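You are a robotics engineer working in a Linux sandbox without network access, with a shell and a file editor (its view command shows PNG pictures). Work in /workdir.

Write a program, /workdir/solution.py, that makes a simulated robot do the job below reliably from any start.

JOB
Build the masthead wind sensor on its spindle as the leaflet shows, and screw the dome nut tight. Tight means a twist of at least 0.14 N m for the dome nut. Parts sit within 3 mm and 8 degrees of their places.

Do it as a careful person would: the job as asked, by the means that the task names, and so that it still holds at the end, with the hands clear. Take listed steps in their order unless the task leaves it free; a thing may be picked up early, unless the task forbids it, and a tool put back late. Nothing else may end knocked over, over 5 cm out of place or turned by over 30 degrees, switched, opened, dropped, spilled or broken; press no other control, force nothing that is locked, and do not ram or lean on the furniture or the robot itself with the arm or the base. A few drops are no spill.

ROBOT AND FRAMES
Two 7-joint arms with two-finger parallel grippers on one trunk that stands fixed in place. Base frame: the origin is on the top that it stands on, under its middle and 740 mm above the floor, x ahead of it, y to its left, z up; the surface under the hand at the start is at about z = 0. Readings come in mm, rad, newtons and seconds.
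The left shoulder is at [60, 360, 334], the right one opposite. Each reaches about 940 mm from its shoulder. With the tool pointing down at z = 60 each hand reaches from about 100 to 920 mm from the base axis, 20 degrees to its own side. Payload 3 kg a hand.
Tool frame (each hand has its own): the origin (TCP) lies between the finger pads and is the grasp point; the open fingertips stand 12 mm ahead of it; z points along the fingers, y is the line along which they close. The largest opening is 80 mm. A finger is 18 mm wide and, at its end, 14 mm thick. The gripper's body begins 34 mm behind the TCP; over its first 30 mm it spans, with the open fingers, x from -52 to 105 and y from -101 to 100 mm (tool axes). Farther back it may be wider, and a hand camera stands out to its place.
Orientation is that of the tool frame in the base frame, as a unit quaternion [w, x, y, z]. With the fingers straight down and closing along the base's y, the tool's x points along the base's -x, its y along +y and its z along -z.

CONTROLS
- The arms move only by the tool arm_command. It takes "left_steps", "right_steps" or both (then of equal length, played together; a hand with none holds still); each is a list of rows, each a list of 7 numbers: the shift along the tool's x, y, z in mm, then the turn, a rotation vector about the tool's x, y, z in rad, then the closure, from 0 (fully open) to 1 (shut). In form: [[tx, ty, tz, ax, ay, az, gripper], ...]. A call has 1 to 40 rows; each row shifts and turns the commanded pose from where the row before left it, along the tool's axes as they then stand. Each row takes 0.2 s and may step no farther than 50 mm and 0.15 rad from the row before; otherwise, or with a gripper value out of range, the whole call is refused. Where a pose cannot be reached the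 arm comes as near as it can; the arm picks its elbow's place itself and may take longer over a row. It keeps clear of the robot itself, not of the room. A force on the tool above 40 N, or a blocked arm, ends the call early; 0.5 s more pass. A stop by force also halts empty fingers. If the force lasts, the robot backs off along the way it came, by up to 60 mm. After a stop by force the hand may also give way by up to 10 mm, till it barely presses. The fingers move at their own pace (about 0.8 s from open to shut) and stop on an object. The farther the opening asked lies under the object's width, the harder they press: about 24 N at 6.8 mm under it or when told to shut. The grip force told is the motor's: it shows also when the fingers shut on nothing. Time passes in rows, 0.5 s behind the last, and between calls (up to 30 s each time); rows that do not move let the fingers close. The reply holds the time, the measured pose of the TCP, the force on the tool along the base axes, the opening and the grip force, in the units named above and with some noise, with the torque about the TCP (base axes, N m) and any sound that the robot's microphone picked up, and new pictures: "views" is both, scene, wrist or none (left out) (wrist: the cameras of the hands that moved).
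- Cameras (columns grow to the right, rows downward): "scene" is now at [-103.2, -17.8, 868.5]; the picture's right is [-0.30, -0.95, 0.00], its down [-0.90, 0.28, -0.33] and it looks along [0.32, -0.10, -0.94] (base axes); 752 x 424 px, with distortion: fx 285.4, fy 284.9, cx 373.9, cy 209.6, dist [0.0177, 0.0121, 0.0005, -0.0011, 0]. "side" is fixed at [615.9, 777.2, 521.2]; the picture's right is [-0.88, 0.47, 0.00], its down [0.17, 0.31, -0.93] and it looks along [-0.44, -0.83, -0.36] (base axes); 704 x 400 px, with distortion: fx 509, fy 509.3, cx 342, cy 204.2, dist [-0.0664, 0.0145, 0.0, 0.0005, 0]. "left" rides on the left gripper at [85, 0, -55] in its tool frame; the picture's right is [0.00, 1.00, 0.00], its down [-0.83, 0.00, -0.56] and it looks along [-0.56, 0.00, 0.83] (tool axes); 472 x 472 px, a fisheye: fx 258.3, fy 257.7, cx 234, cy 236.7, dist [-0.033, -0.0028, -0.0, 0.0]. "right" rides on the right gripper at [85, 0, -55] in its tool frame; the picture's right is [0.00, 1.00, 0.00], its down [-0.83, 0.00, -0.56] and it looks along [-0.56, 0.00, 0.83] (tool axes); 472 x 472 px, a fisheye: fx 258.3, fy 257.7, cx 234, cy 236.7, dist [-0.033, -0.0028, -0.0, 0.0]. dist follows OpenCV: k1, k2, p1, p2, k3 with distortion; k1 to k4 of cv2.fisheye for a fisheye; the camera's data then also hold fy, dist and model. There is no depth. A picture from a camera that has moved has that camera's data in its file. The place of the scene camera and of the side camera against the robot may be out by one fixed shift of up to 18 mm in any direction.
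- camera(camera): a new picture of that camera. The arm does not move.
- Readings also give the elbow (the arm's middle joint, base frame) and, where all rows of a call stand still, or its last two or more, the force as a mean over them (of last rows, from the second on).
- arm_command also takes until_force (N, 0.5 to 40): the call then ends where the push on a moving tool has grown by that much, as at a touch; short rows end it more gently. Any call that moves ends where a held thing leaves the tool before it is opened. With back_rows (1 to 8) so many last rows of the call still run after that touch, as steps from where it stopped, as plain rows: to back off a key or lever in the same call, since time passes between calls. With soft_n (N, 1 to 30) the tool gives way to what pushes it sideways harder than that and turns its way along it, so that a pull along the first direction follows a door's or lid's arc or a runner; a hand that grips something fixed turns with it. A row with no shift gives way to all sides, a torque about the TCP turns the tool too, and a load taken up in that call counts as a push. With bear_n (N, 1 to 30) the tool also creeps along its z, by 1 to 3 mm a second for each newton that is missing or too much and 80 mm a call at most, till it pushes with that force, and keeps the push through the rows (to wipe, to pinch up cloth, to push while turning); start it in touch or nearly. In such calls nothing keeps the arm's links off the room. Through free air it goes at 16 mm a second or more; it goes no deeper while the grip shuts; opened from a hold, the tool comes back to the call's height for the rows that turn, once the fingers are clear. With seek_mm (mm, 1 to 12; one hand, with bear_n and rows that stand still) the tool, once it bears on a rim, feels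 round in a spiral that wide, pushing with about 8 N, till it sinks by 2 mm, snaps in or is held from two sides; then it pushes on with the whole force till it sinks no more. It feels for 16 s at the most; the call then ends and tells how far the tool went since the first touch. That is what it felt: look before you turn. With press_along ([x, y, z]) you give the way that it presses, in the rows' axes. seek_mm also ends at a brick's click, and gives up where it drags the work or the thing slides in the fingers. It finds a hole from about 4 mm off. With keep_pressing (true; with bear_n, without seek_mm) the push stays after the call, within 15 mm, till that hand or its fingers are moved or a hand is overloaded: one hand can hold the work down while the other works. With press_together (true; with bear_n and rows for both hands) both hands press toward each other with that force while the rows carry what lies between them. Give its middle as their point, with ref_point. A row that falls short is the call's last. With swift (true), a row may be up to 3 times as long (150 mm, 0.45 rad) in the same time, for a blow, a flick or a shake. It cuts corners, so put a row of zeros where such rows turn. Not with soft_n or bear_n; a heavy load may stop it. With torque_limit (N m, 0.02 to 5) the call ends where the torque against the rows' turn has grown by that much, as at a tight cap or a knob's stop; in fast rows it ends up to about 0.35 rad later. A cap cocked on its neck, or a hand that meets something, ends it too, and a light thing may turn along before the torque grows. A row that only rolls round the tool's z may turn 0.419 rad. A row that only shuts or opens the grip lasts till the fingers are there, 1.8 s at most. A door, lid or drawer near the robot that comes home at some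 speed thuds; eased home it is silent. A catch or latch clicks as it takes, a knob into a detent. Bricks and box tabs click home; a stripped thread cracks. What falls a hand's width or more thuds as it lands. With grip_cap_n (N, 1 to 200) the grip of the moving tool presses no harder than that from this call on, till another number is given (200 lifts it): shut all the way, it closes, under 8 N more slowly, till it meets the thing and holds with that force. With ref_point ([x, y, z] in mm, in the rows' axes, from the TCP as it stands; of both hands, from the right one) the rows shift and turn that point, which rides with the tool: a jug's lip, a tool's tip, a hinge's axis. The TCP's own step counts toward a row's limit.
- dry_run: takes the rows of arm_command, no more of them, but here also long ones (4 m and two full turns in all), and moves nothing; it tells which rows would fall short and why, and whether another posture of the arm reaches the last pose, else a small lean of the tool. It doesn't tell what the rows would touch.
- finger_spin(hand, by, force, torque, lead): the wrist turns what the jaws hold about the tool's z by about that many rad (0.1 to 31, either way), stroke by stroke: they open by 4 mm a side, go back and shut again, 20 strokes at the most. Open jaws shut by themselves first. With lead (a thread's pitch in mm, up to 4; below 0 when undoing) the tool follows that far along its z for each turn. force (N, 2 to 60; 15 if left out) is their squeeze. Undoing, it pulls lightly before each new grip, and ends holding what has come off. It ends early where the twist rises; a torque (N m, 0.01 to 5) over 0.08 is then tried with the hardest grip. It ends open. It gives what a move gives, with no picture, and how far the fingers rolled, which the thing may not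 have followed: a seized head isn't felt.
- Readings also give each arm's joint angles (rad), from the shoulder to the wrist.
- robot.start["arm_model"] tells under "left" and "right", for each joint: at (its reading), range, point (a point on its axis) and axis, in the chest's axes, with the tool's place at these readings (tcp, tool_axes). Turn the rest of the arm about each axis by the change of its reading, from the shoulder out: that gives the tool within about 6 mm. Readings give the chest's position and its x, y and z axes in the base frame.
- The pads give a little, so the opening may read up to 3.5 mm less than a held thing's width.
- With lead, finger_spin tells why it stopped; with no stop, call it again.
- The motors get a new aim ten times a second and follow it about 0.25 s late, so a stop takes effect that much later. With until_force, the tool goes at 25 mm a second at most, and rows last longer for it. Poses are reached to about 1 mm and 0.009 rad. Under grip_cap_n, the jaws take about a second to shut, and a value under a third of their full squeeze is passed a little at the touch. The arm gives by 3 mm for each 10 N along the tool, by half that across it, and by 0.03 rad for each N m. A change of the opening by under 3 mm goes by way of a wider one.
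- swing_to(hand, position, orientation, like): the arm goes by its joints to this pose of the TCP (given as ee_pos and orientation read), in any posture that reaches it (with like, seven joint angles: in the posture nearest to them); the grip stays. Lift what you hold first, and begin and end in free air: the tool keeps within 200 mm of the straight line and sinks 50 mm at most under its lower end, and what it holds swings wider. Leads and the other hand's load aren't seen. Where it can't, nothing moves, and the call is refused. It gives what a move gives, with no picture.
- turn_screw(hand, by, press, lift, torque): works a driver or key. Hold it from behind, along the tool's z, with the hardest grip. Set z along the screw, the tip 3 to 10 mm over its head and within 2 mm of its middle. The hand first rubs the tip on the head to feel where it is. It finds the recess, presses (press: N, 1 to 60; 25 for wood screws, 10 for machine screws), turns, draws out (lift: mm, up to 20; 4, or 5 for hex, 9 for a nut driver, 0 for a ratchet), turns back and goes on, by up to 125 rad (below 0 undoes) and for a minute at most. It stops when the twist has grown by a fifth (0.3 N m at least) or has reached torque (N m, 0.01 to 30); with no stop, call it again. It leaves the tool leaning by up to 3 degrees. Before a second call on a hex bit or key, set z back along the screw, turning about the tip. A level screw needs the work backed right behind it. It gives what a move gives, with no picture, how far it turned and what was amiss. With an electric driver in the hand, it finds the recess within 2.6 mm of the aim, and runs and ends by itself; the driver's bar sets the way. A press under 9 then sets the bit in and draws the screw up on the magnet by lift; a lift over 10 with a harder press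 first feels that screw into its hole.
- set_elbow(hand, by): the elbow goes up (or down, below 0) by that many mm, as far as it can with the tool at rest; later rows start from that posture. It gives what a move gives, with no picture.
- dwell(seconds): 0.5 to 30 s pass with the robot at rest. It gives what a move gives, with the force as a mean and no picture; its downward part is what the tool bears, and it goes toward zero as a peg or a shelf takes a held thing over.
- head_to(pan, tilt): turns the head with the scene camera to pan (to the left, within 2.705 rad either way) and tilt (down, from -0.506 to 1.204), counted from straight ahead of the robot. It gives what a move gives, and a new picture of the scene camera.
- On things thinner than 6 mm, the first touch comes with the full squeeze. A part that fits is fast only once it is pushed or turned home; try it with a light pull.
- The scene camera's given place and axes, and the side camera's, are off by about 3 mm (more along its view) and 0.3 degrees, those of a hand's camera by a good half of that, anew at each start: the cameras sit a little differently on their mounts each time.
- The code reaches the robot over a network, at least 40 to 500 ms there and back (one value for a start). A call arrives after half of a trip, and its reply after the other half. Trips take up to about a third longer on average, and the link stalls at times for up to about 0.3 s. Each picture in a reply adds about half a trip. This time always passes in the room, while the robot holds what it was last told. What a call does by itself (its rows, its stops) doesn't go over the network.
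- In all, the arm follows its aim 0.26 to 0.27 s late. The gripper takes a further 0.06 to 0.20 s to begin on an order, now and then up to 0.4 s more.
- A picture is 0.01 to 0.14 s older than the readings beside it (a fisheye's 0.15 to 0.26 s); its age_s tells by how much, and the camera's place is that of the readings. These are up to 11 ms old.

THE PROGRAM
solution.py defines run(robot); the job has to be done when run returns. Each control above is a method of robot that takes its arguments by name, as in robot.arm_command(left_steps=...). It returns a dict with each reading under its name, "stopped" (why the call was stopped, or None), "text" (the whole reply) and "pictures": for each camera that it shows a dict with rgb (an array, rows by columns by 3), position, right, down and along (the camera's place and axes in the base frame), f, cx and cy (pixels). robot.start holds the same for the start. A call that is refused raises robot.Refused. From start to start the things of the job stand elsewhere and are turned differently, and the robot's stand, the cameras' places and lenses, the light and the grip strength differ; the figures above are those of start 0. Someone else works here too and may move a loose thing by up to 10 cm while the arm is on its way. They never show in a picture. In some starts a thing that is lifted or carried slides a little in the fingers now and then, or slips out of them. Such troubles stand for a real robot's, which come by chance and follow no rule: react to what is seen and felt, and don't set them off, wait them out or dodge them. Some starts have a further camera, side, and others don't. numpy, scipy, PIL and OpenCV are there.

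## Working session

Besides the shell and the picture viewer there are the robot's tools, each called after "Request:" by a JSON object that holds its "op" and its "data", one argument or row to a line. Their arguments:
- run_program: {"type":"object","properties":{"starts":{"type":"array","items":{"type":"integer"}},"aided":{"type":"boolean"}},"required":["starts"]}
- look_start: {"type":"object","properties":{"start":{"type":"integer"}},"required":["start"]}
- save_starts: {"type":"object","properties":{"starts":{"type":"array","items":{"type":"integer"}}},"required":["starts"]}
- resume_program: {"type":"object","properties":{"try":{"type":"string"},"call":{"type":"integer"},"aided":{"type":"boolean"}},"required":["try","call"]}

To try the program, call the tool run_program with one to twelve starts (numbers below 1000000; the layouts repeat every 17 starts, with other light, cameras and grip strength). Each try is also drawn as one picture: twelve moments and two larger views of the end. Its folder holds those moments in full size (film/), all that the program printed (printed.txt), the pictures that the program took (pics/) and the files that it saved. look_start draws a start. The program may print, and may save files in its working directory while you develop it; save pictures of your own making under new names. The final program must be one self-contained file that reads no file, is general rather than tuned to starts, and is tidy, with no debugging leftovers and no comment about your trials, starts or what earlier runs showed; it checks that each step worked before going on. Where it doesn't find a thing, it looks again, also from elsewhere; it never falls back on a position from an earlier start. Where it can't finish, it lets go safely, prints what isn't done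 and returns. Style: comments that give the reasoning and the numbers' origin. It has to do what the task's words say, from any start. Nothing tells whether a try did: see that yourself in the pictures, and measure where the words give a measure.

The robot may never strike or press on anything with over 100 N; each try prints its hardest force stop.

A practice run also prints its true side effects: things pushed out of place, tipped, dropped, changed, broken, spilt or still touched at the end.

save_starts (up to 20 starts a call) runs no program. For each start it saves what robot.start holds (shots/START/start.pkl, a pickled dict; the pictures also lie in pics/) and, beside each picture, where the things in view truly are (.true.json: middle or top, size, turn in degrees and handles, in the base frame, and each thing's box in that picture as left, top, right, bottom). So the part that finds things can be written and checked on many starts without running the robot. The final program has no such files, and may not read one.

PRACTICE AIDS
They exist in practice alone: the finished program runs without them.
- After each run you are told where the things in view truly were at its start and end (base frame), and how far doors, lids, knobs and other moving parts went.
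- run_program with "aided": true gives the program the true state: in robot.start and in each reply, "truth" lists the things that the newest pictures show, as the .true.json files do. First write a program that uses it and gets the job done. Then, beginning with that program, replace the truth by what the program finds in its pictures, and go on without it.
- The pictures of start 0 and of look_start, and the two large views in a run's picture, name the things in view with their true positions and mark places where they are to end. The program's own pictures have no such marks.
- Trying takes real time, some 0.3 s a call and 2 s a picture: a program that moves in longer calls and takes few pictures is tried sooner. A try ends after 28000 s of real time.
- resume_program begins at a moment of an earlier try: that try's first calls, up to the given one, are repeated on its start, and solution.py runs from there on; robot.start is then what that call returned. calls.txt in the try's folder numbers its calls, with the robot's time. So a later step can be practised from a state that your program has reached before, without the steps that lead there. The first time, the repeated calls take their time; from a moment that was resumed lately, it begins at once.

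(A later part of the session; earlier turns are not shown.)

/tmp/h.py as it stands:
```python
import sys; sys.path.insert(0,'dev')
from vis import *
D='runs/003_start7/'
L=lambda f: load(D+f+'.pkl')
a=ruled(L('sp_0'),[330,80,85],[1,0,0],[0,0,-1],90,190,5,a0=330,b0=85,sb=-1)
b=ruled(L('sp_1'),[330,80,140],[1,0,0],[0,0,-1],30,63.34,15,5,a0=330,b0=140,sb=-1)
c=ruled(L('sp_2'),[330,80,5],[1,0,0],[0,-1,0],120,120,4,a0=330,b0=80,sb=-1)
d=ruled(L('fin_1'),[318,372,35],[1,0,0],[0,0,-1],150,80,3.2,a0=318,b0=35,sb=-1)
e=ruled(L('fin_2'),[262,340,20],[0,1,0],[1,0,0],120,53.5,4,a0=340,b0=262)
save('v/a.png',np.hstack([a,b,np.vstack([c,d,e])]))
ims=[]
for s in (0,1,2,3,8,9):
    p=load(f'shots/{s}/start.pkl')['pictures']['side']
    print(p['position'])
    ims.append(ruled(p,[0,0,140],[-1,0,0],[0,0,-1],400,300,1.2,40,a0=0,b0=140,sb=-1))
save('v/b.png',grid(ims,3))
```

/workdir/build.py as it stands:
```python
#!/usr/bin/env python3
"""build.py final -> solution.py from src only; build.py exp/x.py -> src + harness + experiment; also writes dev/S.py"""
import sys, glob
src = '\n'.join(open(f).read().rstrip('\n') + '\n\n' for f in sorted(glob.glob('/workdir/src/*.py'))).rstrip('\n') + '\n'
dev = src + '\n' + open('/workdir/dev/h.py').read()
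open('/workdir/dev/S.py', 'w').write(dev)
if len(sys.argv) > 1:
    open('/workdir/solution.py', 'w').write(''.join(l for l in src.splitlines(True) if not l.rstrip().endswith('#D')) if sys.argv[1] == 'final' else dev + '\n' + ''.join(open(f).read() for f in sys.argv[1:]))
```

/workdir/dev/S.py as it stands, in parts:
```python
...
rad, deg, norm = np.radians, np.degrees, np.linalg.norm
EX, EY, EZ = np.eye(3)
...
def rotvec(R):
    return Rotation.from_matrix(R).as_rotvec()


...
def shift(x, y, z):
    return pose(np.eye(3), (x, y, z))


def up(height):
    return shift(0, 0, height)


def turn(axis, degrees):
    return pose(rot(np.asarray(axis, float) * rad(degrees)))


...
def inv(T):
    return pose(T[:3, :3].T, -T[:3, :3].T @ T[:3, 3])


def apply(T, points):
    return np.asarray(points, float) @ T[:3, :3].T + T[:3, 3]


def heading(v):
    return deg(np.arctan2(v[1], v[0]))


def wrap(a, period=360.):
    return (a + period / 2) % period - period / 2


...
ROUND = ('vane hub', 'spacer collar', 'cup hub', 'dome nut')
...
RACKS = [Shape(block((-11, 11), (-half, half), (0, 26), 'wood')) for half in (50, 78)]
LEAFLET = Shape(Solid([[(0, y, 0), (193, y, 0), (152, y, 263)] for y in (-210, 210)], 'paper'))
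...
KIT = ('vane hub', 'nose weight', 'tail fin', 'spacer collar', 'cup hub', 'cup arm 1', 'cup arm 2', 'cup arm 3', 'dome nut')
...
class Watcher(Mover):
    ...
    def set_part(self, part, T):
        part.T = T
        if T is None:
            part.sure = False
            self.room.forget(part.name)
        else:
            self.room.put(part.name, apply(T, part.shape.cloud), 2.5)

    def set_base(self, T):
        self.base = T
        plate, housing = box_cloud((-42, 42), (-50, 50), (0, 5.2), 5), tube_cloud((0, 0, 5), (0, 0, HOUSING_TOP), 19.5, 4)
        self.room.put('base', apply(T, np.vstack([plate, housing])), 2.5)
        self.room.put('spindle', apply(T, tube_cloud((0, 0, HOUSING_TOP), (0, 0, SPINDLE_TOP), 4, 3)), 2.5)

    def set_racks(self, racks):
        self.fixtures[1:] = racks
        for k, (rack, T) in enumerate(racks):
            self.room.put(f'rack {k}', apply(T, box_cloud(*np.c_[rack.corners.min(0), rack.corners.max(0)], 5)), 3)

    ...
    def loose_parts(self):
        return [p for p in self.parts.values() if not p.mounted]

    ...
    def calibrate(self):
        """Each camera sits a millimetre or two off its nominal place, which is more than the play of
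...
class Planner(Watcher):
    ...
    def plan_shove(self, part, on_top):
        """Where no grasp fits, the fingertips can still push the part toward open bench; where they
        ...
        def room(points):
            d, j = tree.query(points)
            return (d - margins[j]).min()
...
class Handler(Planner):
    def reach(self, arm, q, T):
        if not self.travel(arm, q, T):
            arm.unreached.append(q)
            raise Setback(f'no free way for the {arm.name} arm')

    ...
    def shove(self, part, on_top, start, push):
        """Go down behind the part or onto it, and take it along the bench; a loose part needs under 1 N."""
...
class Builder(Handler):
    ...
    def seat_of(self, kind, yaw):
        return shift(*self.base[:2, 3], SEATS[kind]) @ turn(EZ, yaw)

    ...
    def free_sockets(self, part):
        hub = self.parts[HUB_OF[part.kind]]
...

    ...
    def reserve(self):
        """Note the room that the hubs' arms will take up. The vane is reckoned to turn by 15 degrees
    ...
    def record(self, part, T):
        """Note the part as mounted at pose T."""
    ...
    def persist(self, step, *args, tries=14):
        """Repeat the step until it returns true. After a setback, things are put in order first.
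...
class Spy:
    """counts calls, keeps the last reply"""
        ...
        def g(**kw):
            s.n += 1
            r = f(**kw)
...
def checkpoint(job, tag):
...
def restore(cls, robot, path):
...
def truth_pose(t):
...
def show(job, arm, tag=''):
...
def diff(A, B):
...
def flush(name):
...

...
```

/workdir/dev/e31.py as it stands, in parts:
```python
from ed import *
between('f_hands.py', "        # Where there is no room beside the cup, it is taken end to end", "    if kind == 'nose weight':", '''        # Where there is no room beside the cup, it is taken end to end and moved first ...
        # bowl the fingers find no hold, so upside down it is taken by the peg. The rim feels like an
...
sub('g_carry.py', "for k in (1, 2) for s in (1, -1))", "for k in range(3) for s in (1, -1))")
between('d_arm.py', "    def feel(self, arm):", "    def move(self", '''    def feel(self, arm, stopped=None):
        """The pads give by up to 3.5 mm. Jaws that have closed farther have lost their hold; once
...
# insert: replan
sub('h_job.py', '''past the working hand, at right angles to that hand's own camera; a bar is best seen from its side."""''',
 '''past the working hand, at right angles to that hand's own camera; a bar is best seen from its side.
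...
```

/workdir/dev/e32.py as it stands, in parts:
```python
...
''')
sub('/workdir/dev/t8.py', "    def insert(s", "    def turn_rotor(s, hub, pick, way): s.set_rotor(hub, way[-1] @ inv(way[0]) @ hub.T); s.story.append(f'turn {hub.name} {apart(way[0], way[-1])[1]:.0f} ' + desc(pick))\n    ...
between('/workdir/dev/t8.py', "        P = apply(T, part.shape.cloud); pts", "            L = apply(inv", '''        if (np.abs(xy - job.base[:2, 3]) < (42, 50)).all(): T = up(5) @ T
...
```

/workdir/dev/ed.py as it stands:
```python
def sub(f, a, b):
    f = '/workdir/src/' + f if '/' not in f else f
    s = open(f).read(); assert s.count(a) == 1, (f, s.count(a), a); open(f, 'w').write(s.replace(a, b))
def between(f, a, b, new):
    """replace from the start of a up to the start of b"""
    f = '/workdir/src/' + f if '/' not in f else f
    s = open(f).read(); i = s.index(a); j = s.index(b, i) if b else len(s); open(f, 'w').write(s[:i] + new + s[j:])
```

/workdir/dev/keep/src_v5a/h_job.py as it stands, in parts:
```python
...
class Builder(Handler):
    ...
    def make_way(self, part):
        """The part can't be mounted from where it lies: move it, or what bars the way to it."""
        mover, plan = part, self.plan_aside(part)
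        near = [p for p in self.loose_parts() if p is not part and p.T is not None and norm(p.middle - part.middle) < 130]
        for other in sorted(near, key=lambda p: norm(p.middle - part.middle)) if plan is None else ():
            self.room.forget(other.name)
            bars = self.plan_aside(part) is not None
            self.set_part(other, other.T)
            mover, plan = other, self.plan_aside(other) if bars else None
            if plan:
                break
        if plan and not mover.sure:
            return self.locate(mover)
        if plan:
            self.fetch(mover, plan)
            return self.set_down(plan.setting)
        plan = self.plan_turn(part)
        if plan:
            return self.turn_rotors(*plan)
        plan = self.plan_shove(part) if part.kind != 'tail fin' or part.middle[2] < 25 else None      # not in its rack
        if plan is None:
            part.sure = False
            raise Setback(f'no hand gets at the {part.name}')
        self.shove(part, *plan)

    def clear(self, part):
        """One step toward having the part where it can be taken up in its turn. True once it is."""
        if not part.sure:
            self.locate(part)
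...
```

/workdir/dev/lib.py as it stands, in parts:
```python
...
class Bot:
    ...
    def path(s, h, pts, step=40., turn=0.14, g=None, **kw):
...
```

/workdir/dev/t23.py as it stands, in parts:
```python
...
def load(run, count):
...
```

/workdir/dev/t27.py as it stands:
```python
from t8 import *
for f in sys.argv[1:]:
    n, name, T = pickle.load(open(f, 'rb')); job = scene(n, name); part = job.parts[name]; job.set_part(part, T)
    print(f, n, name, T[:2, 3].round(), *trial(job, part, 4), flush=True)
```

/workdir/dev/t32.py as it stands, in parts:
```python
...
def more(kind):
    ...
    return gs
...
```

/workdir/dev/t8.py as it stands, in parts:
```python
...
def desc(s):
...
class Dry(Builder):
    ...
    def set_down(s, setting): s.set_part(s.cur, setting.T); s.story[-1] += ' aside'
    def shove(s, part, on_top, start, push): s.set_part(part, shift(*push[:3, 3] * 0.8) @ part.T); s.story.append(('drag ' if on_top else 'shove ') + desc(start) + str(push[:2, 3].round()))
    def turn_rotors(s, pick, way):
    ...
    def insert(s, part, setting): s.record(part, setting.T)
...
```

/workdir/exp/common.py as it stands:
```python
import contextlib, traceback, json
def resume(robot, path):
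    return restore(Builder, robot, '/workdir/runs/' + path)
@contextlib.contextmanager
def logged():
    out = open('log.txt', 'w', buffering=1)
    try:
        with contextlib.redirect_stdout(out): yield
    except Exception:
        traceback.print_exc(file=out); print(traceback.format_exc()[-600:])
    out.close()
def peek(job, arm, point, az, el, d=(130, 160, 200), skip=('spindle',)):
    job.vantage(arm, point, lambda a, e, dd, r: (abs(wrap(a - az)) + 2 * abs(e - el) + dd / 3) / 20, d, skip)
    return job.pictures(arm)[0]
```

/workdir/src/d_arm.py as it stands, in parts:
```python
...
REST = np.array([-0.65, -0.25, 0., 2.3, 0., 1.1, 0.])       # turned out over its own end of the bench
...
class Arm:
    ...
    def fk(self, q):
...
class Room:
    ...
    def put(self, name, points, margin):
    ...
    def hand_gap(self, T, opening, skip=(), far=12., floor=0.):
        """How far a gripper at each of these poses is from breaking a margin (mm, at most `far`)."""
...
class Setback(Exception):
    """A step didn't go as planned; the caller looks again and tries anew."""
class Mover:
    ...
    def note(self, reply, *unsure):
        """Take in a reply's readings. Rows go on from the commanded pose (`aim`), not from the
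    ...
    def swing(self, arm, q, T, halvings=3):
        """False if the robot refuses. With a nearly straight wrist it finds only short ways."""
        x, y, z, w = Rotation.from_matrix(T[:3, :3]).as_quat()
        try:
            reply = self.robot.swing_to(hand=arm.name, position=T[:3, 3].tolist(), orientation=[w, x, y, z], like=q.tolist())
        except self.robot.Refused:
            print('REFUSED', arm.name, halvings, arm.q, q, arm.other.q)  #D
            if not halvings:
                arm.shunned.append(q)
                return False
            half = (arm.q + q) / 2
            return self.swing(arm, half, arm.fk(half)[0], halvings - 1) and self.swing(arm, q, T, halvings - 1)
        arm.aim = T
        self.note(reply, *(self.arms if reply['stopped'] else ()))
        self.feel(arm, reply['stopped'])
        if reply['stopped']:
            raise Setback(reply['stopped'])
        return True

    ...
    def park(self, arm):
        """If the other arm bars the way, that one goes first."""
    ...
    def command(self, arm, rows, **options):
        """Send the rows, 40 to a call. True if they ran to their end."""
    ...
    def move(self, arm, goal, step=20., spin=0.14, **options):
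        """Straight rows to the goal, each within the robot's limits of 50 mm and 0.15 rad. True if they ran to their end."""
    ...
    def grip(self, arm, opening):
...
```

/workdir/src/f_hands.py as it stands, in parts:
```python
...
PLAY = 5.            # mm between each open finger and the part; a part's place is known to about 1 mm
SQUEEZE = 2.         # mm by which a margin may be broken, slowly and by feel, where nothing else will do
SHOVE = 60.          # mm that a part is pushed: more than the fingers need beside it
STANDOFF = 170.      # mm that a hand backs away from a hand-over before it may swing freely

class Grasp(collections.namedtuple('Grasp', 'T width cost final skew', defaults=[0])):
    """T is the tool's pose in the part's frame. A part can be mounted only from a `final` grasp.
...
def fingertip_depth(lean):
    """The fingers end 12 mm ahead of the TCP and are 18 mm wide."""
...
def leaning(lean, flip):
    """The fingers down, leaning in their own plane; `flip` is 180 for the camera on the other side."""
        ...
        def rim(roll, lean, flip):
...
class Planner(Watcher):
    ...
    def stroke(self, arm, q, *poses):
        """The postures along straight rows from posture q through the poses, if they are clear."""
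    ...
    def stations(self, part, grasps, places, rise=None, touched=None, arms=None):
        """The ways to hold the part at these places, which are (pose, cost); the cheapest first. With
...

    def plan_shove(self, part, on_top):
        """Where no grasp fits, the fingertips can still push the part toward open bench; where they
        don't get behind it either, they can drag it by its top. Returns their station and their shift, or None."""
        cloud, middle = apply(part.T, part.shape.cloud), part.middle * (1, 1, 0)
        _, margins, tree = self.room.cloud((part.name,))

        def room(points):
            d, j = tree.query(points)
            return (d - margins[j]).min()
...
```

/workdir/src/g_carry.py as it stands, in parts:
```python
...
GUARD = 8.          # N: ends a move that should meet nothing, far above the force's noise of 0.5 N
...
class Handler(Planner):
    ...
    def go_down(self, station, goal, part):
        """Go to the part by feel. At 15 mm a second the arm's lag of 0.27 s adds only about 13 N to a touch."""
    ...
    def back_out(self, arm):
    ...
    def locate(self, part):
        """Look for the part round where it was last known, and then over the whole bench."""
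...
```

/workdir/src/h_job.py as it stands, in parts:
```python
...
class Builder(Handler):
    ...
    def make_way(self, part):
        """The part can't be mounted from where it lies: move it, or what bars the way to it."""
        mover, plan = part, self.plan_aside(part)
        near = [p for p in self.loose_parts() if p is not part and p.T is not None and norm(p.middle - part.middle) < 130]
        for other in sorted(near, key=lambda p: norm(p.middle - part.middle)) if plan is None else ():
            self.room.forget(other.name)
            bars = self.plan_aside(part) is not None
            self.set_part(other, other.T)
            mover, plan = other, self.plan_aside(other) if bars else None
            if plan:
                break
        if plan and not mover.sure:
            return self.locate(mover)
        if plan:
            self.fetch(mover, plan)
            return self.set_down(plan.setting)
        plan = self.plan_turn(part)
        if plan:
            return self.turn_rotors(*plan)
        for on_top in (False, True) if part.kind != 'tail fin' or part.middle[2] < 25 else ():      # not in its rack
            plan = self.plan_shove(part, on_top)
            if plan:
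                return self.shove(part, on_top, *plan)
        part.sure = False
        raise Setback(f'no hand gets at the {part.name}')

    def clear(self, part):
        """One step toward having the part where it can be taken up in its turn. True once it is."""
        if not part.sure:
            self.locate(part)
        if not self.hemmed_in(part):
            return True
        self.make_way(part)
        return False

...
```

```bash
cd /workdir && tail -2 runs/052_start102/calls.txt; cat > exp/x22.py <<'E'
def rebuild(robot, layout, base_xy, mounted):
    job = Builder(Spy(robot)); truth = job.robot.camera(camera='scene')['truth']
    base, fix, things = pickle.load(open('/workdir/dev/fix.pkl', 'rb'))[layout]
    job.set_base(shift(*base_xy, 0)); job.room.put('leaflet', *things['leaflet']); job.fixtures = [(LEAFLET, fix[0])]
    job.set_racks([(RACKS[1], job.base @ shift(-20, -270, 0)), (RACKS[0], job.base @ shift(-60, 260, 0))])
    print([(t['name'], t['centre']) for t in truth])
    cups = sorted((t for t in truth if t['name'] == 'cup arm'), key=lambda t: -t['centre'][2])
    for name in KIT:
        p = job.parts[name]; t = cups.pop(0) if p.kind == 'cup arm' else next(t for t in truth if t['name'] == name)
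        if name in KIT[:mounted]:
            job.record(p, job.seat_of(p.kind, t['yaw']) if p.kind in ROUND else min(job.free_sockets(p), key=lambda T: abs(wrap(heading(T[:3, 0]) - t['yaw']))))
        else: job.set_part(p, truth_pose(t))
        p.sure = name != KIT[mounted]
    job.calibrate(); job.reserve()
    return job
def run(robot):
    with logged():
        job = rebuild(robot, *CASE); checkpoint(job, 'rebuilt'); part = job.loose_parts()[0]
        try: print('result', job.persist(job.mount, part, tries=6))
        finally: flush('last')
        job.persist(job.withdraw); print([(t['name'], t['centre']) for t in job.robot.camera(camera='scene')['truth']])
CASE = (0, (220, -20), 3)
E
python3 build.py exp/common.py exp/x22.py; python3 -c "
import pickle; print(list(pickle.load(open('dev/fix.pkl','rb'))[0][2]))"; grep -n "def shove" -A22 src/g_carry.py
```

```text
311 583.4 s camera
312 588.3 s swing_to
['racks', 'leaflet']
144:    def shove(self, part, on_top, start, push):
145-        """Go down behind the part or onto it, and take it along the bench; a loose part needs under 1 N."""
146-        arm, tool = start.arm, start.T @ start.grasp.T
147-        self.park(arm.other)
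148-        self.grip(arm, start.grasp.opening)
149-        self.reach(arm, start.q, start.away @ tool)
150-        arm.exit, part.sure = arm.aim, False
151-        self.go_down(start, tool, part)
152-        if on_top:      # the pads hold better than the bench, so a light push is enough
153-            pressing = dict(bear_n=3, press_along=(-tool[2, :3]).tolist())
154-            self.command(arm, [[0.] * 6 + [arm.closure]] * 5, **pressing)
155-            arm.aim = arm.T
156-            self.move(arm, push @ arm.aim, step=3, **pressing)
157-        else:
158-            self.move(arm, push @ tool, step=5, until_force=GUARD)
159-        print('shoved', on_top, arm.T[:3, 3], arm.force)  #D
160-        self.set_part(part, shift(*(arm.T - tool)[:2, 3], 0) @ part.T)
161-        arm.aim, arm.exit = arm.T, start.away @ arm.T
162-        self.back_out(arm)
163-
164-    def locate(self, part):
165-        """Look for the part round where it was last known, and then over the whole bench."""
166-        if part.T is not None:
```

Request:
{"op": "resume_program", "data": {
  "try": "052_start102",
  "call": 312,
  "aided": true
}}

```text
start 102: the program ran to its end; ended at 786 s after 104 calls; force stops 0; side effects: none; picture: runs/056_start102/film.png
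truly, at the start (base frame, mm): vane hub middle [87.0, 25.0, 15.0], turned 118.0 degrees; spacer collar middle [91.0, 165.0, 8.0], turned 44.0 degrees; cup hub middle [317.0, -32.0, 15.0], turned -93.0 degrees; tail fin middle [218.0, 272.0, 34.0], turned 0.0 degrees; nose weight middle [277.0, 140.0, 7.0], turned 136.0 degrees; cup arm middle [306.0, -355.0, 7.0], turned -5.0 degrees; cup arm middle [302.0, -181.0, 7.0], turned 71.0 degrees; cup arm middle [82.0, -108.0, 7.0], turned 153.0 degrees; dome nut middle [165.0, -161.0, 11.0], turned -70.0 degrees; leaflet middle [470.0, 33.0, 133.0], turned -88.0 degrees
truly, at the end (base frame, mm): vane hub middle [220.0, -20.0, 77.0], turned 93.0 degrees; spacer collar middle [95.0, 263.0, 8.0], turned 38.0 degrees; cup hub middle [317.0, -32.0, 15.0], turned -93.0 degrees; tail fin middle [216.0, 52.0, 88.0], turned 93.0 degrees; nose weight middle [222.0, -58.0, 80.0], turned -87.0 degrees; cup arm middle [306.0, -355.0, 7.0], turned -5.0 degrees; cup arm middle [302.0, -181.0, 7.0], turned 71.0 degrees; cup arm middle [82.0, -108.0, 7.0], turned 153.0 degrees; dome nut middle [165.0, -161.0, 11.0], turned -70.0 degrees
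```

```bash
cd /workdir && cp dev/keep/final_v4.py solution.py; ls runs | tail -1; cut -c1-260 runs/056_start102/log.txt
```

```text
056_start102
[('vane hub', [220.0, -20.0, 77.0]), ('spacer collar', [95.0, 263.0, 8.0]), ('cup hub', [317.0, -32.0, 15.0]), ('tail fin', [216.0, 52.0, 88.0]), ('nose weight', [222.0, -58.0, 80.0]), ('cup arm', [306.0, -355.0, 7.0]), ('cup arm', [302.0, -181.0, 7.0]), ('cup
cal right 4 0.85 [220.04 -19.92] [-1.45 -2.39 -3.52] [ 0.07  0.07 -0.06]
cal left 4 0.83 [220.07 -20.25] [-0.72 -1.11  0.7 ] [-0.22  0.17  0.03]
== checkpoint rebuilt at call 37 clock 638.8
REFUSED right 3 [ 0.56  0.07  0.9   2.59  0.48  0.23 -0.48] [ 0.66  0.8   0.85  2.25  0.37 -0.18 -1.27] [-0.65 -0.25  0.    2.3   0.01  1.1  -0.  ]
REFUSED right 2 [ 0.61  0.43  0.87  2.42  0.44  0.03 -0.89] [ 0.66  0.8   0.85  2.25  0.37 -0.18 -1.27] [-0.65 -0.25  0.    2.3   0.01  1.1  -0.  ]
REFUSED right 1 [ 0.63  0.62  0.85  2.34  0.33 -0.08 -1.03] [ 0.66  0.8   0.85  2.25  0.37 -0.18 -1.27] [-0.65 -0.25  0.    2.3   0.01  1.1  -0.  ]
REFUSED right 0 [ 0.65  0.71  0.84  2.3   0.28 -0.13 -1.09] [ 0.66  0.8   0.85  2.25  0.37 -0.18 -1.27] [-0.65 -0.25  0.    2.3   0.01  1.1  -0.  ]
Setback: no free way for the right arm
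Setback: no hand gets at the spacer collar
Setback: no hand gets at the spacer collar
Setback: no hand gets at the spacer collar
Setback: no hand gets at the spacer collar
Setback: no hand gets at the spacer collar
result False
[('vane hub', [220.0, -20.0, 77.0]), ('spacer collar', [95.0, 263.0, 8.0]), ('cup hub', [317.0, -32.0, 15.0]), ('tail fin', [216.0, 52.0, 88.0]), ('nose weight', [222.0, -58.0, 80.0]), ('cup arm', [306.0, -355.0, 7.0]), ('cup arm', [302.0, -181.0, 7.0]), ('cup
```

```bash
cd /workdir && python3 - <<'E'
import sys; sys.path.insert(0,'dev')
from ed import *
sub('d_arm.py', "print('REFUSED', arm.name, halvings, arm.q, q, arm.other.q)  #D", "print('REFUSED', arm.name, halvings, arm.q, q, __import__('sys').exc_info()[1])  #D")
E
python3 build.py; cd dev; cat > t33.py <<'E'
from t8 import *
job = restore(Dry, None, '/workdir/runs/056_start102/ck_rebuilt.pkl'); part = job.parts['spacer collar']
for a in job.arms: a.q = REST.copy(); a.T = a.aim = a.fk(REST)[0]
T = job.right.fk(np.array([0.66, 0.8, 0.85, 2.25, 0.37, -0.18, -1.27]))[0]; print(T, norm(T[:2, 3] - (60, 360)), heading(T[:2, 3] - (60, 360)), heading(-T[:2, 2]))
st = job.stations
def spy(*a, **k):
    r = st(*a, **k)
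    for s in r:
        G = s.T @ s.grasp.T; print(desc(s), s.q, 'r', norm(G[:2, 3] - (60, 360)).round(), 'az', heading(G[:2, 3] - (60, 360)).round(), 'from', heading(-G[:2, 2]).round(), 'camz', G[2, 0].round(2), 'away', s.away[:3, 3], 'push', heading(s.T[:3, 0]).round(), job.room.hand_gap(np.array([G, s.away @ G]), 0, (part.name,)))
    return r
job.stations = spy
job.plan_shove(part, True)
E
python3 t33.py
```

```text
[[  0.39  -0.87  -0.31  95.78]
 [ -0.69  -0.49   0.53 250.08]
 [ -0.62   0.01  -0.79  78.46]
 [  0.     0.     0.     1.  ]] 115.59741884469753 -71.97159448442012 -60.00224574320294
r29.9(l38 w-10) [ 0.66  0.8   0.85  2.25  0.36 -0.18 -1.27] r 116.0 az -72.0 from -60.0 camz -0.62 away [ 0.  0. 45.] push -90.0 [-1.17 -0.94]
r30.6(l38 w-10) [ 0.59  0.81  0.81  2.33  0.03 -0.22 -1.03] r 116.0 az -72.0 from -60.0 camz -0.62 away [ 13.85 -23.99  35.46] push -90.0 [-1.17 12.  ]
r29.9(l38 w-10) [ 0.65  0.8   0.78  2.25 -0.02 -0.16 -0.94] r 116.0 az -67.0 from -60.0 camz -0.62 away [ 0.  0. 45.] push -90.0 [-0.71 -0.49]
r30.5(l38 w-10) [ 0.58  0.81  0.78  2.31 -0.1  -0.2  -0.92] r 116.0 az -67.0 from -60.0 camz -0.62 away [ 13.85 -23.99  35.46] push -90.0 [-0.71 10.26]
r32.4(l38 w-10) [ 0.38  1.06  0.97  2.05 -2.06  0.29  1.02] r 115.0 az -74.0 from -75.0 camz -0.62 away [ 0.  0. 45.] push -105.0 [-0.92 -0.7 ]
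r34.1(l38 w-10) [ 0.71  0.81  0.83  2.34  0.45 -0.45 -1.1 ] r 115.0 az -74.0 from -75.0 camz -0.62 away [  7.17 -26.76  35.46] push -105.0 [-0.92 12.  ]
r31.7(l38 w-10) [ 0.33  1.11  1.01  2.05 -2.04  0.33  0.93] r 117.0 az -69.0 from -75.0 camz -0.62 away [ 0.  0. 45.] push -105.0 [0.39 0.82]
r32.9(l38 w-10) [ 0.69  0.81  0.83  2.34  0.44 -0.43 -1.12] r 117.0 az -69.0 from -75.0 camz -0.62 away [  7.17 -26.76  35.46] push -105.0 [ 0.39 12.  ]
r35.3(l38 w-10) [ 0.65  0.8   0.84  2.25  0.33 -0.18 -1.25] r 117.0 az -71.0 from -60.0 camz -0.62 away [ 0.  0. 45.] push -120.0 [-0.43 -0.22]
r36.0(l38 w-10) [ 0.58  0.8   0.8   2.33 -0.03 -0.21 -0.98] r 117.0 az -71.0 from -60.0 camz -0.62 away [ 13.85 -23.99  35.46] push -120.0 [-0.43 12.  ]
r36.5(l38 w-10) [ 0.45  0.95  0.95  2.08 -2.19  0.41  1.47] r 117.0 az -71.0 from -90.0 camz -0.62 away [ 0.  0. 45.] push -120.0 [-1.53 -1.3 ]
r37.8(l38 w-10) [ 0.37  0.97  0.98  2.16 -2.28  0.45  1.51] r 117.0 az -71.0 from -90.0 camz -0.62 away [ -0.   -27.7   35.46] push -120.0 [-1.53 12.  ]
r38.1(l38 w-10) [ 0.38  1.06  0.97  2.05 -2.06  0.29  1.01] r 117.0 az -73.0 from -75.0 camz -0.62 away [ 0.  0. 45.] push -135.0 [0.39 0.82]
r39.7(l38 w-10) [ 0.7   0.81  0.84  2.34  0.45 -0.44 -1.12] r 117.0 az -73.0 from -75.0 camz -0.62 away [  7.17 -26.76  35.46] push -135.0 [ 0.39 12.  ]
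```

```bash
cd /workdir && cat > exp/x23.py <<'E'
def run(robot):
    with logged():
        job = resume(robot, '056_start102/ck_rebuilt.pkl'); job.note(robot.start, *job.arms); part = job.loose_parts()[0]
        for a in job.arms: a.closure = 1 - a.opening / 80
        found, st = [], job.stations
        def spy(*a, **k):
            r = st(*a, **k); found.extend(r); return r
        job.stations = spy; job.plan_shove(part, True); del job.stations
        s = found[1]; arm = s.arm; tool = s.T @ s.grasp.T; print(s.away[:3, 3], s.q)
        job.grip(arm, 0); job.reach(arm, s.q, s.away @ tool)
        def row(A, B):
            D = inv(A) @ B; return [*D[:3, 3].tolist(), *rotvec(D[:3, :3]).tolist(), 1.]
        for o in found[::2]:
            G = o.T @ o.grasp.T
            for goal in (G, up(45) @ G):
                P = [goal @ up(-d) for d in np.arange(20, -10, -1.)]
                print(goal[:3, 3], job.room.hand_gap(goal, 0, (part.name,)), str(robot.dry_run(right_steps=[row(A, B) for A, B in zip([arm.aim] + P, P)]).get('right hand would fall short')).split('(')[-1][:120])
        back = arm.q, arm.aim
        print(job.swing(arm, found[0].q, found[0].away @ tool, 0)); arm.shunned = []
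        job.swing(arm, *back)
        part.sure = True; job.shove(part, True, s, shift(*s.T[:3, 0] * 68))
        job.persist(job.withdraw); print([(t['name'], t['centre']) for t in job.robot.camera(camera='scene')['truth']][:2])
E
python3 build.py exp/common.py exp/x23.py
```

```text
(no output)
```

Request:
{"op": "resume_program", "data": {
  "try": "052_start102",
  "call": 312,
  "aided": true
}}

```text
start 102: the program ran to its end; ended at 608 s after 23 calls; force stops 0; side effects: none; picture: runs/057_start102/film.png
truly, at the start (base frame, mm): vane hub middle [87.0, 25.0, 15.0], turned 118.0 degrees; spacer collar middle [91.0, 165.0, 8.0], turned 44.0 degrees; cup hub middle [317.0, -32.0, 15.0], turned -93.0 degrees; tail fin middle [218.0, 272.0, 34.0], turned 0.0 degrees; nose weight middle [277.0, 140.0, 7.0], turned 136.0 degrees; cup arm middle [306.0, -355.0, 7.0], turned -5.0 degrees; cup arm middle [302.0, -181.0, 7.0], turned 71.0 degrees; cup arm middle [82.0, -108.0, 7.0], turned 153.0 degrees; dome nut middle [165.0, -161.0, 11.0], turned -70.0 degrees; leaflet middle [470.0, 33.0, 133.0], turned -88.0 degrees
truly, at the end (base frame, mm): vane hub middle [220.0, -20.0, 77.0], turned 93.0 degrees; spacer collar middle [95.0, 263.0, 8.0], turned 38.0 degrees; cup hub middle [317.0, -32.0, 15.0], turned -93.0 degrees; tail fin middle [216.0, 52.0, 88.0], turned 93.0 degrees; nose weight middle [222.0, -58.0, 80.0], turned -87.0 degrees; cup arm middle [306.0, -355.0, 7.0], turned -5.0 degrees; cup arm middle [302.0, -181.0, 7.0], turned 71.0 degrees; cup arm middle [82.0, -108.0, 7.0], turned 153.0 degrees; dome nut middle [165.0, -161.0, 11.0], turned -70.0 degrees; leaflet middle [470.0, 33.0, 133.0], turned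 -88.0 degrees
2352, in logged
    with contextlib.redirect_stdout(out): yield
                                          ^^^^^
  File "solution.py", line 2379, in run
    part.sure = True; job.shove(part, True, s, shift(*s.T[:3, 0] * 68))
                      ~~~~~~~~~^^^^^^^^^^^^^^^^^^^^^^^^^^^^^^^^^^^^^^^^
  File "solution.py", line 1668, in shove
    self.go_down(start, tool, part)
    ~~~~~~~~~~~~^^^^^^^^^^^^^^^^^^^
  File "solution.py", line 1545, in go_down
    raise Setback(f'the hand was held up on its way to the {part.name}')
<run_path>.Setback: the hand was held up on its way to the spacer collar
```

```bash
cd /workdir && cp dev/keep/final_v4.py solution.py; cut -c1-300 runs/057_start102/log.txt
```

```text
[ 13.85 -23.99  35.46] [ 0.59  0.81  0.81  2.33  0.03 -0.22 -1.03]
[ 95.  249.   32.5] [-1.17] None
[ 95.  249.   77.5] [-0.94] None
[105.  253.   32.5] [-0.71] None
[105.  253.   77.5] [-0.49] None
[ 91.38 249.48  32.5 ] [-0.92] row 21: the arm would meet the robot's body; short by 4.0 mm and 0.0 rad; no clear posture reaches the last pose from he
[ 91.38 249.48  77.5 ] [-0.7] row 18: the arm would meet the robot's body; short by 3.0 mm and 0.0 rad; no clear posture reaches the last pose from he
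[102.07 250.75  32.5 ] [0.39] row 23: the arm would meet the robot's body; short by 3.0 mm and 0.0 rad; no clear posture reaches the last pose from he
[102.07 250.75  77.5 ] [0.82] row 21: the arm would meet the robot's body; short by 3.0 mm and 0.0 rad; no clear posture reaches the last pose from he
[ 98.66 249.34  32.5 ] [-0.43] None
[ 98.66 249.34  77.5 ] [-0.22] None
[ 98.66 249.34  32.5 ] [-1.53] row 17: the arm would meet the robot's body; short by 4.0 mm and 0.0 rad; no clear posture reaches the last pose from he
[ 98.66 249.34  77.5 ] [-1.3] row 17: the arm would meet the robot's body; short by 4.0 mm and 0.0 rad; no clear posture reaches the last pose from he
[ 95.   248.86  32.5 ] [0.39] row 23: the arm would meet the robot's body; short by 3.0 mm and 0.0 rad; no clear posture reaches the last pose from he
[ 95.   248.86  77.5 ] [0.82] row 21: the arm would meet the robot's body; short by 3.0 mm and 0.0 rad; no clear posture reaches the last pose from he
REFUSED right 0 [ 0.59  0.8   0.78  2.33 -0.09 -0.22 -0.91] [ 0.66  0.8   0.85  2.25  0.36 -0.18 -1.27] it found no way there; nothing moved
False
Traceback (most recent call last):
  File "solution.py", line 2352, in logged
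    with contextlib.redirect_stdout(out): yield
                                          ^^^^^
  File "solution.py", line 2379, in run
    part.sure = True; job.shove(part, True, s, shift(*s.T[:3, 0] * 68))
                      ~~~~~~~~~^^^^^^^^^^^^^^^^^^^^^^^^^^^^^^^^^^^^^^^^
  File "solution.py", line 1668, in shove
    self.go_down(start, tool, part)
    ~~~~~~~~~~~~^^^^^^^^^^^^^^^^^^^
  File "solution.py", line 1545, in go_down
    raise Setback(f'the hand was held up on its way to the {part.name}')
<run_path>.Setback: the hand was held up on its way to the spacer collar
```

```bash
cd /workdir && cat > exp/x23.py <<'E'
def run(robot):
    with logged():
        job = resume(robot, '056_start102/ck_rebuilt.pkl'); job.note(robot.start, *job.arms); part = job.loose_parts()[0]
        for a in job.arms: a.closure = 1 - a.opening / 80
        found, st = [], job.stations
        def spy(*a, **k):
            r = st(*a, **k); found.extend(r); return r
        job.stations = spy; job.plan_shove(part, True); del job.stations
        s = found[1]; arm = s.arm; tool = s.T @ s.grasp.T; print(s.away[:3, 3], s.q)
        job.grip(arm, 0); job.reach(arm, s.q, s.away @ tool); show(job, arm); print(arm.q, diff(arm.T, arm.aim))
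        job.move(arm, tool, step=3, until_force=6); print(job.robot.last['text'][:900], diff(arm.T, tool))
        pressing = dict(bear_n=3, press_along=(-tool[2, :3]).tolist())
        job.command(arm, [[0.] * 6 + [arm.closure]] * 5, **pressing); show(job, arm); print({k: v for k, v in job.robot.last.items() if not k.startswith(('left', 'right_', 'truth', 'text', 'chest'))})
        arm.aim = arm.T
        job.move(arm, shift(*s.T[:3, 0] * 68) @ arm.aim, step=3, **pressing); show(job, arm); print(arm.q)
        arm.aim = arm.T; job.move(arm, s.away @ arm.T); show(job, arm)
        job.persist(job.withdraw); print([(t['name'], t['centre']) for t in job.robot.camera(camera='scene')['truth']][:2])
E
python3 build.py exp/common.py exp/x23.py
```

```text
(no output)
```

Request:
{"op": "resume_program", "data": {
  "try": "052_start102",
  "call": 312,
  "aided": true
}}

```text
start 102: the program ran to its end; ended at 621 s after 14 calls; force stops 0; side effects: none; picture: runs/058_start102/film.png
truly, at the start (base frame, mm): vane hub middle [87.0, 25.0, 15.0], turned 118.0 degrees; spacer collar middle [91.0, 165.0, 8.0], turned 44.0 degrees; cup hub middle [317.0, -32.0, 15.0], turned -93.0 degrees; tail fin middle [218.0, 272.0, 34.0], turned 0.0 degrees; nose weight middle [277.0, 140.0, 7.0], turned 136.0 degrees; cup arm middle [306.0, -355.0, 7.0], turned -5.0 degrees; cup arm middle [302.0, -181.0, 7.0], turned 71.0 degrees; cup arm middle [82.0, -108.0, 7.0], turned 153.0 degrees; dome nut middle [165.0, -161.0, 11.0], turned -70.0 degrees; leaflet middle [470.0, 33.0, 133.0], turned -88.0 degrees
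truly, at the end (base frame, mm): vane hub middle [220.0, -20.0, 77.0], turned 90.0 degrees; spacer collar middle [95.0, 263.0, 8.0], turned 38.0 degrees; cup hub middle [317.0, -32.0, 15.0], turned -93.0 degrees; tail fin middle [221.0, 52.0, 88.0], turned 89.0 degrees; nose weight middle [220.0, -58.0, 80.0], turned -90.0 degrees; cup arm middle [306.0, -355.0, 7.0], turned -5.0 degrees; cup arm middle [302.0, -181.0, 7.0], turned 71.0 degrees; cup arm middle [82.0, -108.0, 7.0], turned 153.0 degrees; dome nut middle [165.0, -161.0, 11.0], turned -70.0 degrees
```

```bash
cd /workdir && cp dev/keep/final_v4.py solution.py; cut -c1-400 runs/058_start102/log.txt
```

```text
[ 13.85 -23.99  35.46] [ 0.59  0.81  0.81  2.33  0.03 -0.22 -1.03]
[42]  right t 600.0 [109.  225.4  67.9] F [-0.2  0.2  0.3] Tq [0.0, 0.0, 0.01] open 0.1 20.7 
[ 0.59  0.8   0.78  2.33 -0.09 -0.22 -0.91] d=[ 0.15  0.39 -0.06] r=[ 0.3  0.  -0.1]
clock: 603.8
left_ee_pos: [430.8, 642.4, 348.0]
left_orientation: [-0.004, -0.32, 0.947, -0.002]
left_force: [-0.5, 0.1, -0.4]
left_torque: [-0.03, 0.01, -0.01]
left_opening: 48.1
left_grip_force: 0.1
left_joint angles: [-0.668, -0.251, 0.016, 2.304, 0.007, 1.098, -0.005]
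left_elbow: [59.8, 361.1, 659.9]
right_ee_pos: [97.7, 245.4, 39.2]
right_orientation: [-0.164, 0.818, -0.474, -0.283]
right_force: [-0.1, -0.1, 0.3]
right_torque: [-0.01, -0.03, -0.02]
right_opening: 0.1
right_grip_force: 20.0
right_joint angles: [0.702, 0.887, 0.709, 2.238, -0.08, -0.246, -0.918]
right_elbow: [241.7, -133.0, 483.9]
right joints allow a turn about the tool's z of: [0.524, 0.0]
chest position: [-0.1, -0.2, 333.9]
chest axes: [[1.0, 0.0, 0.0], [0.0, 1.0, 0.0], [0.0, 0.0, 1.0]] d=[ 2.7 -3.6  6.7] r=[ 0.1  0.1 -0.2]
[44]  right t 605.5 [ 97.6 244.9  33.4] F [ 0.3 -0.9 -0.3] Tq [0.0, 0.01, 0.01] open 0.1 20.6 
{'stopped': None, 'clock': 605.5, "right joints allow a turn about the tool's z of": [0.698, -0.175], 'pictures': {}}
[45]  right t 610.7 [ 97.4 177.4  19.5] F [-1.1  0.9  2.1] Tq [-0.31, -0.1, 0.02] open 0.1 20.5 
[ 0.63  0.87  0.69  2.43 -0.13 -0.38 -0.94]
[46]  right t 612.0 [111.7 152.5  53.3] F [-0.3  0.2 -0.6] Tq [0.0, 0.01, -0.01] open 0.1 20.3 
[('vane hub', [220.0, -20.0, 77.0]), ('spacer collar', [95.0, 263.0, 8.0])]
```

```bash
cd /workdir && python3 - <<'E'
import sys; sys.path.insert(0,'dev')
from ed import *
import shutil
shutil.copy('dev/keep/src_v4/f_hands.py', 'src/f_hands.py'); shutil.copy('dev/keep/src_v4/g_carry.py', 'src/g_carry.py')
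sub('f_hands.py', "STANDOFF = 170.", "DRAG = 25.           # mm that it is dragged; the hand lies flat for that, and soon meets something\nSTANDOFF = 170.")
between('f_hands.py', "    def plan_shove(", None, '''    def slides(self, part, length):
        """The ways in which the part can slide so far: (a frame under its middle, with x along the
        way; its points in that frame; the cost). It had best end on open bench, within easy reach."""
        cloud, middle = apply(part.T, part.shape.cloud), part.middle * (1, 1, 0)
        _, margins, tree = self.room.cloud((part.name,))

        def room(points):
            d, j = tree.query(points)
            return (d - margins[j]).min()
        for a in range(0, 360, 15):
            frame = shift(*middle) @ turn(EZ, a)
            if all(room(cloud + d * frame[:3, 0]) > min(room(cloud), 1) - 1 for d in np.linspace(8, length, 4)):
                end = middle + length * frame[:3, 0]
                cost = max(0, 110 - room(end[None] + 20 * EZ)) / 12 + max(0, norm((end - (360, 0, 0)) * (2, 1, 0)) - 360) / 12
                yield frame, apply(inv(frame), cloud), cost

    def plan_slide(self, part, starts, holds, length, least):
        """The best station from which the fingertips, held so at one of these (pose, cost), can go so
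        far along its x and keep the least gap; and that shift. None if there is none."""
        found, opening = [], holds[0].opening
        for T, cost in sorted(starts, key=lambda start: start[1]):
            push, free = T[:3, 0] * length, holds
            for share in (1, 0, 0.3, 0.6):
                tools = shift(*push * share) @ T @ np.reshape([g.T for g in free], (-1, 4, 4))
                gaps = self.room.hand_gap(tools, opening, (part.name,) if share or least > 0 else ())
                free = [g for g, gap in zip(free, gaps) if gap > least]
            for start in self.stations(part, free, [(T, cost)])[:4]:
                tool = T @ start.grasp.T
                out = np.array([shift(*push + start.away[:3, 3] * share) @ tool for share in (0, 0.5, 1)])
                if (self.room.hand_gap(out, opening, (part.name,)).min() > least
                        and self.stroke(start.arm, start.q, tool, *out) is not None):
                    found.append((start, shift(*push)))
            if len(found) > 12:
                break
        return min(found, key=lambda plan: plan[0].cost, default=None)

    def plan_shove(self, part):
        """Where no grasp fits, the fingertips can still push the part. They go down behind it, on the
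        bench or on the base plate; off its middle, where the mast leaves no room."""
        starts = [(frame @ shift(points[np.abs(points[:, 1]) < 24, 0].min() - 17, y, h), cost + h / 5 + abs(y) / 8)
                  for frame, points, cost in self.slides(part, SHOVE) for h in (0, 5) for y in (0, 12, -12)]
        # Pushing with the back of a finger, the hand has to start 8 mm farther off.
        holds = [Grasp(shift(-8 * (abs(a) > 45), 0, 1.5 + fingertip_depth(lean)) @ turn(EZ, a) @ leaning(lean, flip),
                       0., abs(a) / 60 + abs(lean) / 60, False)
                 for a in (0, 30, -30, 60, -60, 90) for lean in (0, 27, -27, 45, -45) for flip in (0, 180)]
        return self.plan_slide(part, starts, holds, SHOVE + 8, -SQUEEZE)

    def plan_drag(self, part):
        """Where they don't get behind it either, as at an arm's foot, the shut fingers can drag a round
        part by its top, 5 mm inside its rim. The robot won't be squeezed toward itself, so they keep 2 mm more."""
        starts = [(frame @ turn(EZ, a) @ shift(points[:, 0].max() - 5, 0, points[:, 2].max()) @ turn(EZ, -a), cost + abs(a) / 45)
                  for frame, points, cost in self.slides(part, DRAG) for a in (0, 25, -25, 50, -50)]
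        holds = [Grasp(up(1.5 + fingertip_depth(lean)) @ turn(EZ, a) @ leaning(lean, flip), -2 * PLAY, lean / 60, False)
                 for a in range(-90, 91, 15) for lean in (0, 27, 38, 47, 58) for flip in (0, 180)]
        return self.plan_slide(part, starts, holds, DRAG, 2.)
''')
between('g_carry.py', "    def shove(", "    def locate(", '''    def slide(self, part, start, push):
        """Go down behind the part or, with shut fingers, onto it, and take it along the bench; that needs under 1 N."""
        arm, tool = start.arm, start.T @ start.grasp.T
        self.park(arm.other)
        self.grip(arm, start.grasp.opening)
        self.reach(arm, start.q, start.away @ tool)
        arm.exit, part.sure = arm.aim, False
        self.go_down(start, tool, part)
        if start.grasp.opening:
            self.move(arm, push @ tool, step=5, until_force=GUARD)
        elif self.move(arm, up(-13) @ tool, step=1.5, until_force=2):       # a hub's deck lies 9 mm under its boss
            raise Setback(f'the fingers missed the top of the {part.name}')
        else:       # the fingers hold better than the bench, so a light push is enough
            show(self, arm, 'touched')  #D
            self.move(arm, push @ arm.aim, step=2, bear_n=4, press_along=(-tool[2, :3]).tolist())
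        show(self, arm, 'slid')  #D
        self.set_part(part, shift(*(arm.T - tool)[:2, 3], 0) @ part.T)
        arm.aim, arm.exit = arm.T, start.away @ arm.T
        self.back_out(arm)

''')
between('h_job.py', "        for on_top in (False, True)", "    def clear(", """        plan = self.plan_shove(part) if part.kind != 'tail fin' or part.middle[2] < 25 else None      # not in its rack
        if plan is None and part.kind in ROUND:
            plan = self.plan_drag(part)
        if plan is None:
            part.sure = False
            raise Setback(f'no hand gets at the {part.name}')
        self.slide(part, *plan)

""")
sub('dev/t8.py', "def shove(s, part, on_top, start, push): s.set", "def slide(s, part, start, push): on_top = not start.grasp.opening; s.set")
sub('dev/t33.py', "job.plan_shove(part, True)", "p = job.plan_drag(part); print(p and (desc(p[0]), p[0].q, p[0].away[:3, 3], p[1][:3, 3]))")
E
python3 build.py; cd dev; export OMP_NUM_THREADS=1; (timeout 400 python3 t27.py moved_*.pkl > /tmp/r0.txt 2>&1 &); python3 t33.py | tail -25; sleep 60; cat /tmp/r0.txt | cut -c1-230
```

```text
[[  0.39  -0.87  -0.31  95.78]
 [ -0.69  -0.49   0.53 250.08]
 [ -0.62   0.01  -0.79  78.46]
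 [  0.     0.     0.     1.  ]] 115.59741884469753 -71.97159448442012 -60.00224574320294
l32.2(l58 w-10) [-0.28  0.74  1.2   2.85 -0.72  1.4   0.6 ] r 117.0 az -70.0 from -75.0 camz 0.85 away [ 0.  0. 45.] push -120.0 [2.18 2.49]
r32.9(l58 w-10) [ 1.76  0.55 -0.28  2.16  2.56  0.67  0.44] r 117.0 az -70.0 from -75.0 camz 0.85 away [ 0.  0. 45.] push -120.0 [2.18 2.49]
l33.6(l58 w-10) [-0.28  0.75  1.2   2.85 -0.72  1.4   0.62] r 117.0 az -72.0 from -75.0 camz 0.85 away [ 0.  0. 45.] push -135.0 [2.02 2.32]
r34.3(l58 w-10) [ 1.82  0.56 -0.34  2.16  2.57  0.68  0.46] r 117.0 az -72.0 from -75.0 camz 0.85 away [ 0.  0. 45.] push -135.0 [2.02 2.32]
('l32.2(l58 w-10)', array([-0.28,  0.74,  1.2 ,  2.85, -0.72,  1.4 ,  0.6 ]), array([ 0.,  0., 45.]), array([-12.5 , -21.65,   0.  ]))
moved_0_102.pkl 0 spacer collar [ 95. 263.] False drag l32.2(l58 w-10)[-13. -22.] | shove r28.2(l27 w0)[68.  0.] | drag r23.2(l27 w-10)[ -6. -24.] | drag r22.0(l27 w-10)[ -0. -25.]  [30s]
moved_1_110.pkl 14 cup hub [171. 306.] False  Setback: no hand gets at the cup hub [24s]
```

```bash
cd /workdir && cat /tmp/r0.txt | cut -c1-230; cat > exp/x23.py <<'E'
def run(robot):
    with logged():
        job = resume(robot, '056_start102/ck_rebuilt.pkl'); job.note(robot.start, *job.arms); part = job.loose_parts()[0]
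        for a in job.arms: a.closure = 1 - a.opening / 80
        sl = job.slide
        def spy(p, s, push): print('slide', p.middle, s.arm.name, s.grasp.opening, (s.T @ s.grasp.T)[:3, 2:].T, s.away[:3, 3], push[:3, 3]); return sl(p, s, push)
        job.slide = spy
        try: print('result', job.persist(job.mount, part, tries=8))
        finally: flush('last')
        job.persist(job.withdraw)
E
python3 build.py exp/common.py exp/x23.py
```

```text
moved_0_102.pkl 0 spacer collar [ 95. 263.] False drag l32.2(l58 w-10)[-13. -22.] | shove r28.2(l27 w0)[68.  0.] | drag r23.2(l27 w-10)[ -6. -24.] | drag r22.0(l27 w-10)[ -0. -25.]  [30s]
moved_1_110.pkl 14 cup hub [171. 306.] False  Setback: no hand gets at the cup hub [24s]
moved_1_152.pkl 14 cup hub [ 68. 250.] True drag l28.8(l58 w-10)[ 18. -18.] | r3.1(l30 w43)-r2.5(l30 w43) aside | r0.8(l42 w43)-r1.6(l42 w43)  [13s]
moved_1_186.pkl 15 spacer collar [152. 424.] True drag l25.4(l58 w-10)[25.  0.] | shove l21.4(l45 w0)[ 34. -59.] | r4.7(l30 w38)-r3.0(l30 w38) aside | r0.1(l42 w38)-r1.2(l42 w38)  [17s]
```

Request:
{"op": "resume_program", "data": {
  "try": "052_start102",
  "call": 312,
  "aided": true
}}

```text
start 102: the program ran to its end; ended at 728 s after 90 calls; force stops 0; side effects: none; picture: runs/059_start102/film.png
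truly, at the start (base frame, mm): vane hub middle [87.0, 25.0, 15.0], turned 118.0 degrees; spacer collar middle [91.0, 165.0, 8.0], turned 44.0 degrees; cup hub middle [317.0, -32.0, 15.0], turned -93.0 degrees; tail fin middle [218.0, 272.0, 34.0], turned 0.0 degrees; nose weight middle [277.0, 140.0, 7.0], turned 136.0 degrees; cup arm middle [306.0, -355.0, 7.0], turned -5.0 degrees; cup arm middle [302.0, -181.0, 7.0], turned 71.0 degrees; cup arm middle [82.0, -108.0, 7.0], turned 153.0 degrees; dome nut middle [165.0, -161.0, 11.0], turned -70.0 degrees; leaflet middle [470.0, 33.0, 133.0], turned -88.0 degrees
truly, at the end (base frame, mm): vane hub middle [220.0, -20.0, 77.0], turned 93.0 degrees; spacer collar middle [95.0, 263.0, 8.0], turned 38.0 degrees; cup hub middle [317.0, -32.0, 15.0], turned -93.0 degrees; tail fin middle [216.0, 52.0, 88.0], turned 93.0 degrees; nose weight middle [222.0, -58.0, 80.0], turned -87.0 degrees; cup arm middle [306.0, -355.0, 7.0], turned -5.0 degrees; cup arm middle [302.0, -181.0, 7.0], turned 71.0 degrees; cup arm middle [82.0, -108.0, 7.0], turned 153.0 degrees; dome nut middle [165.0, -161.0, 11.0], turned -70.0 degrees
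```

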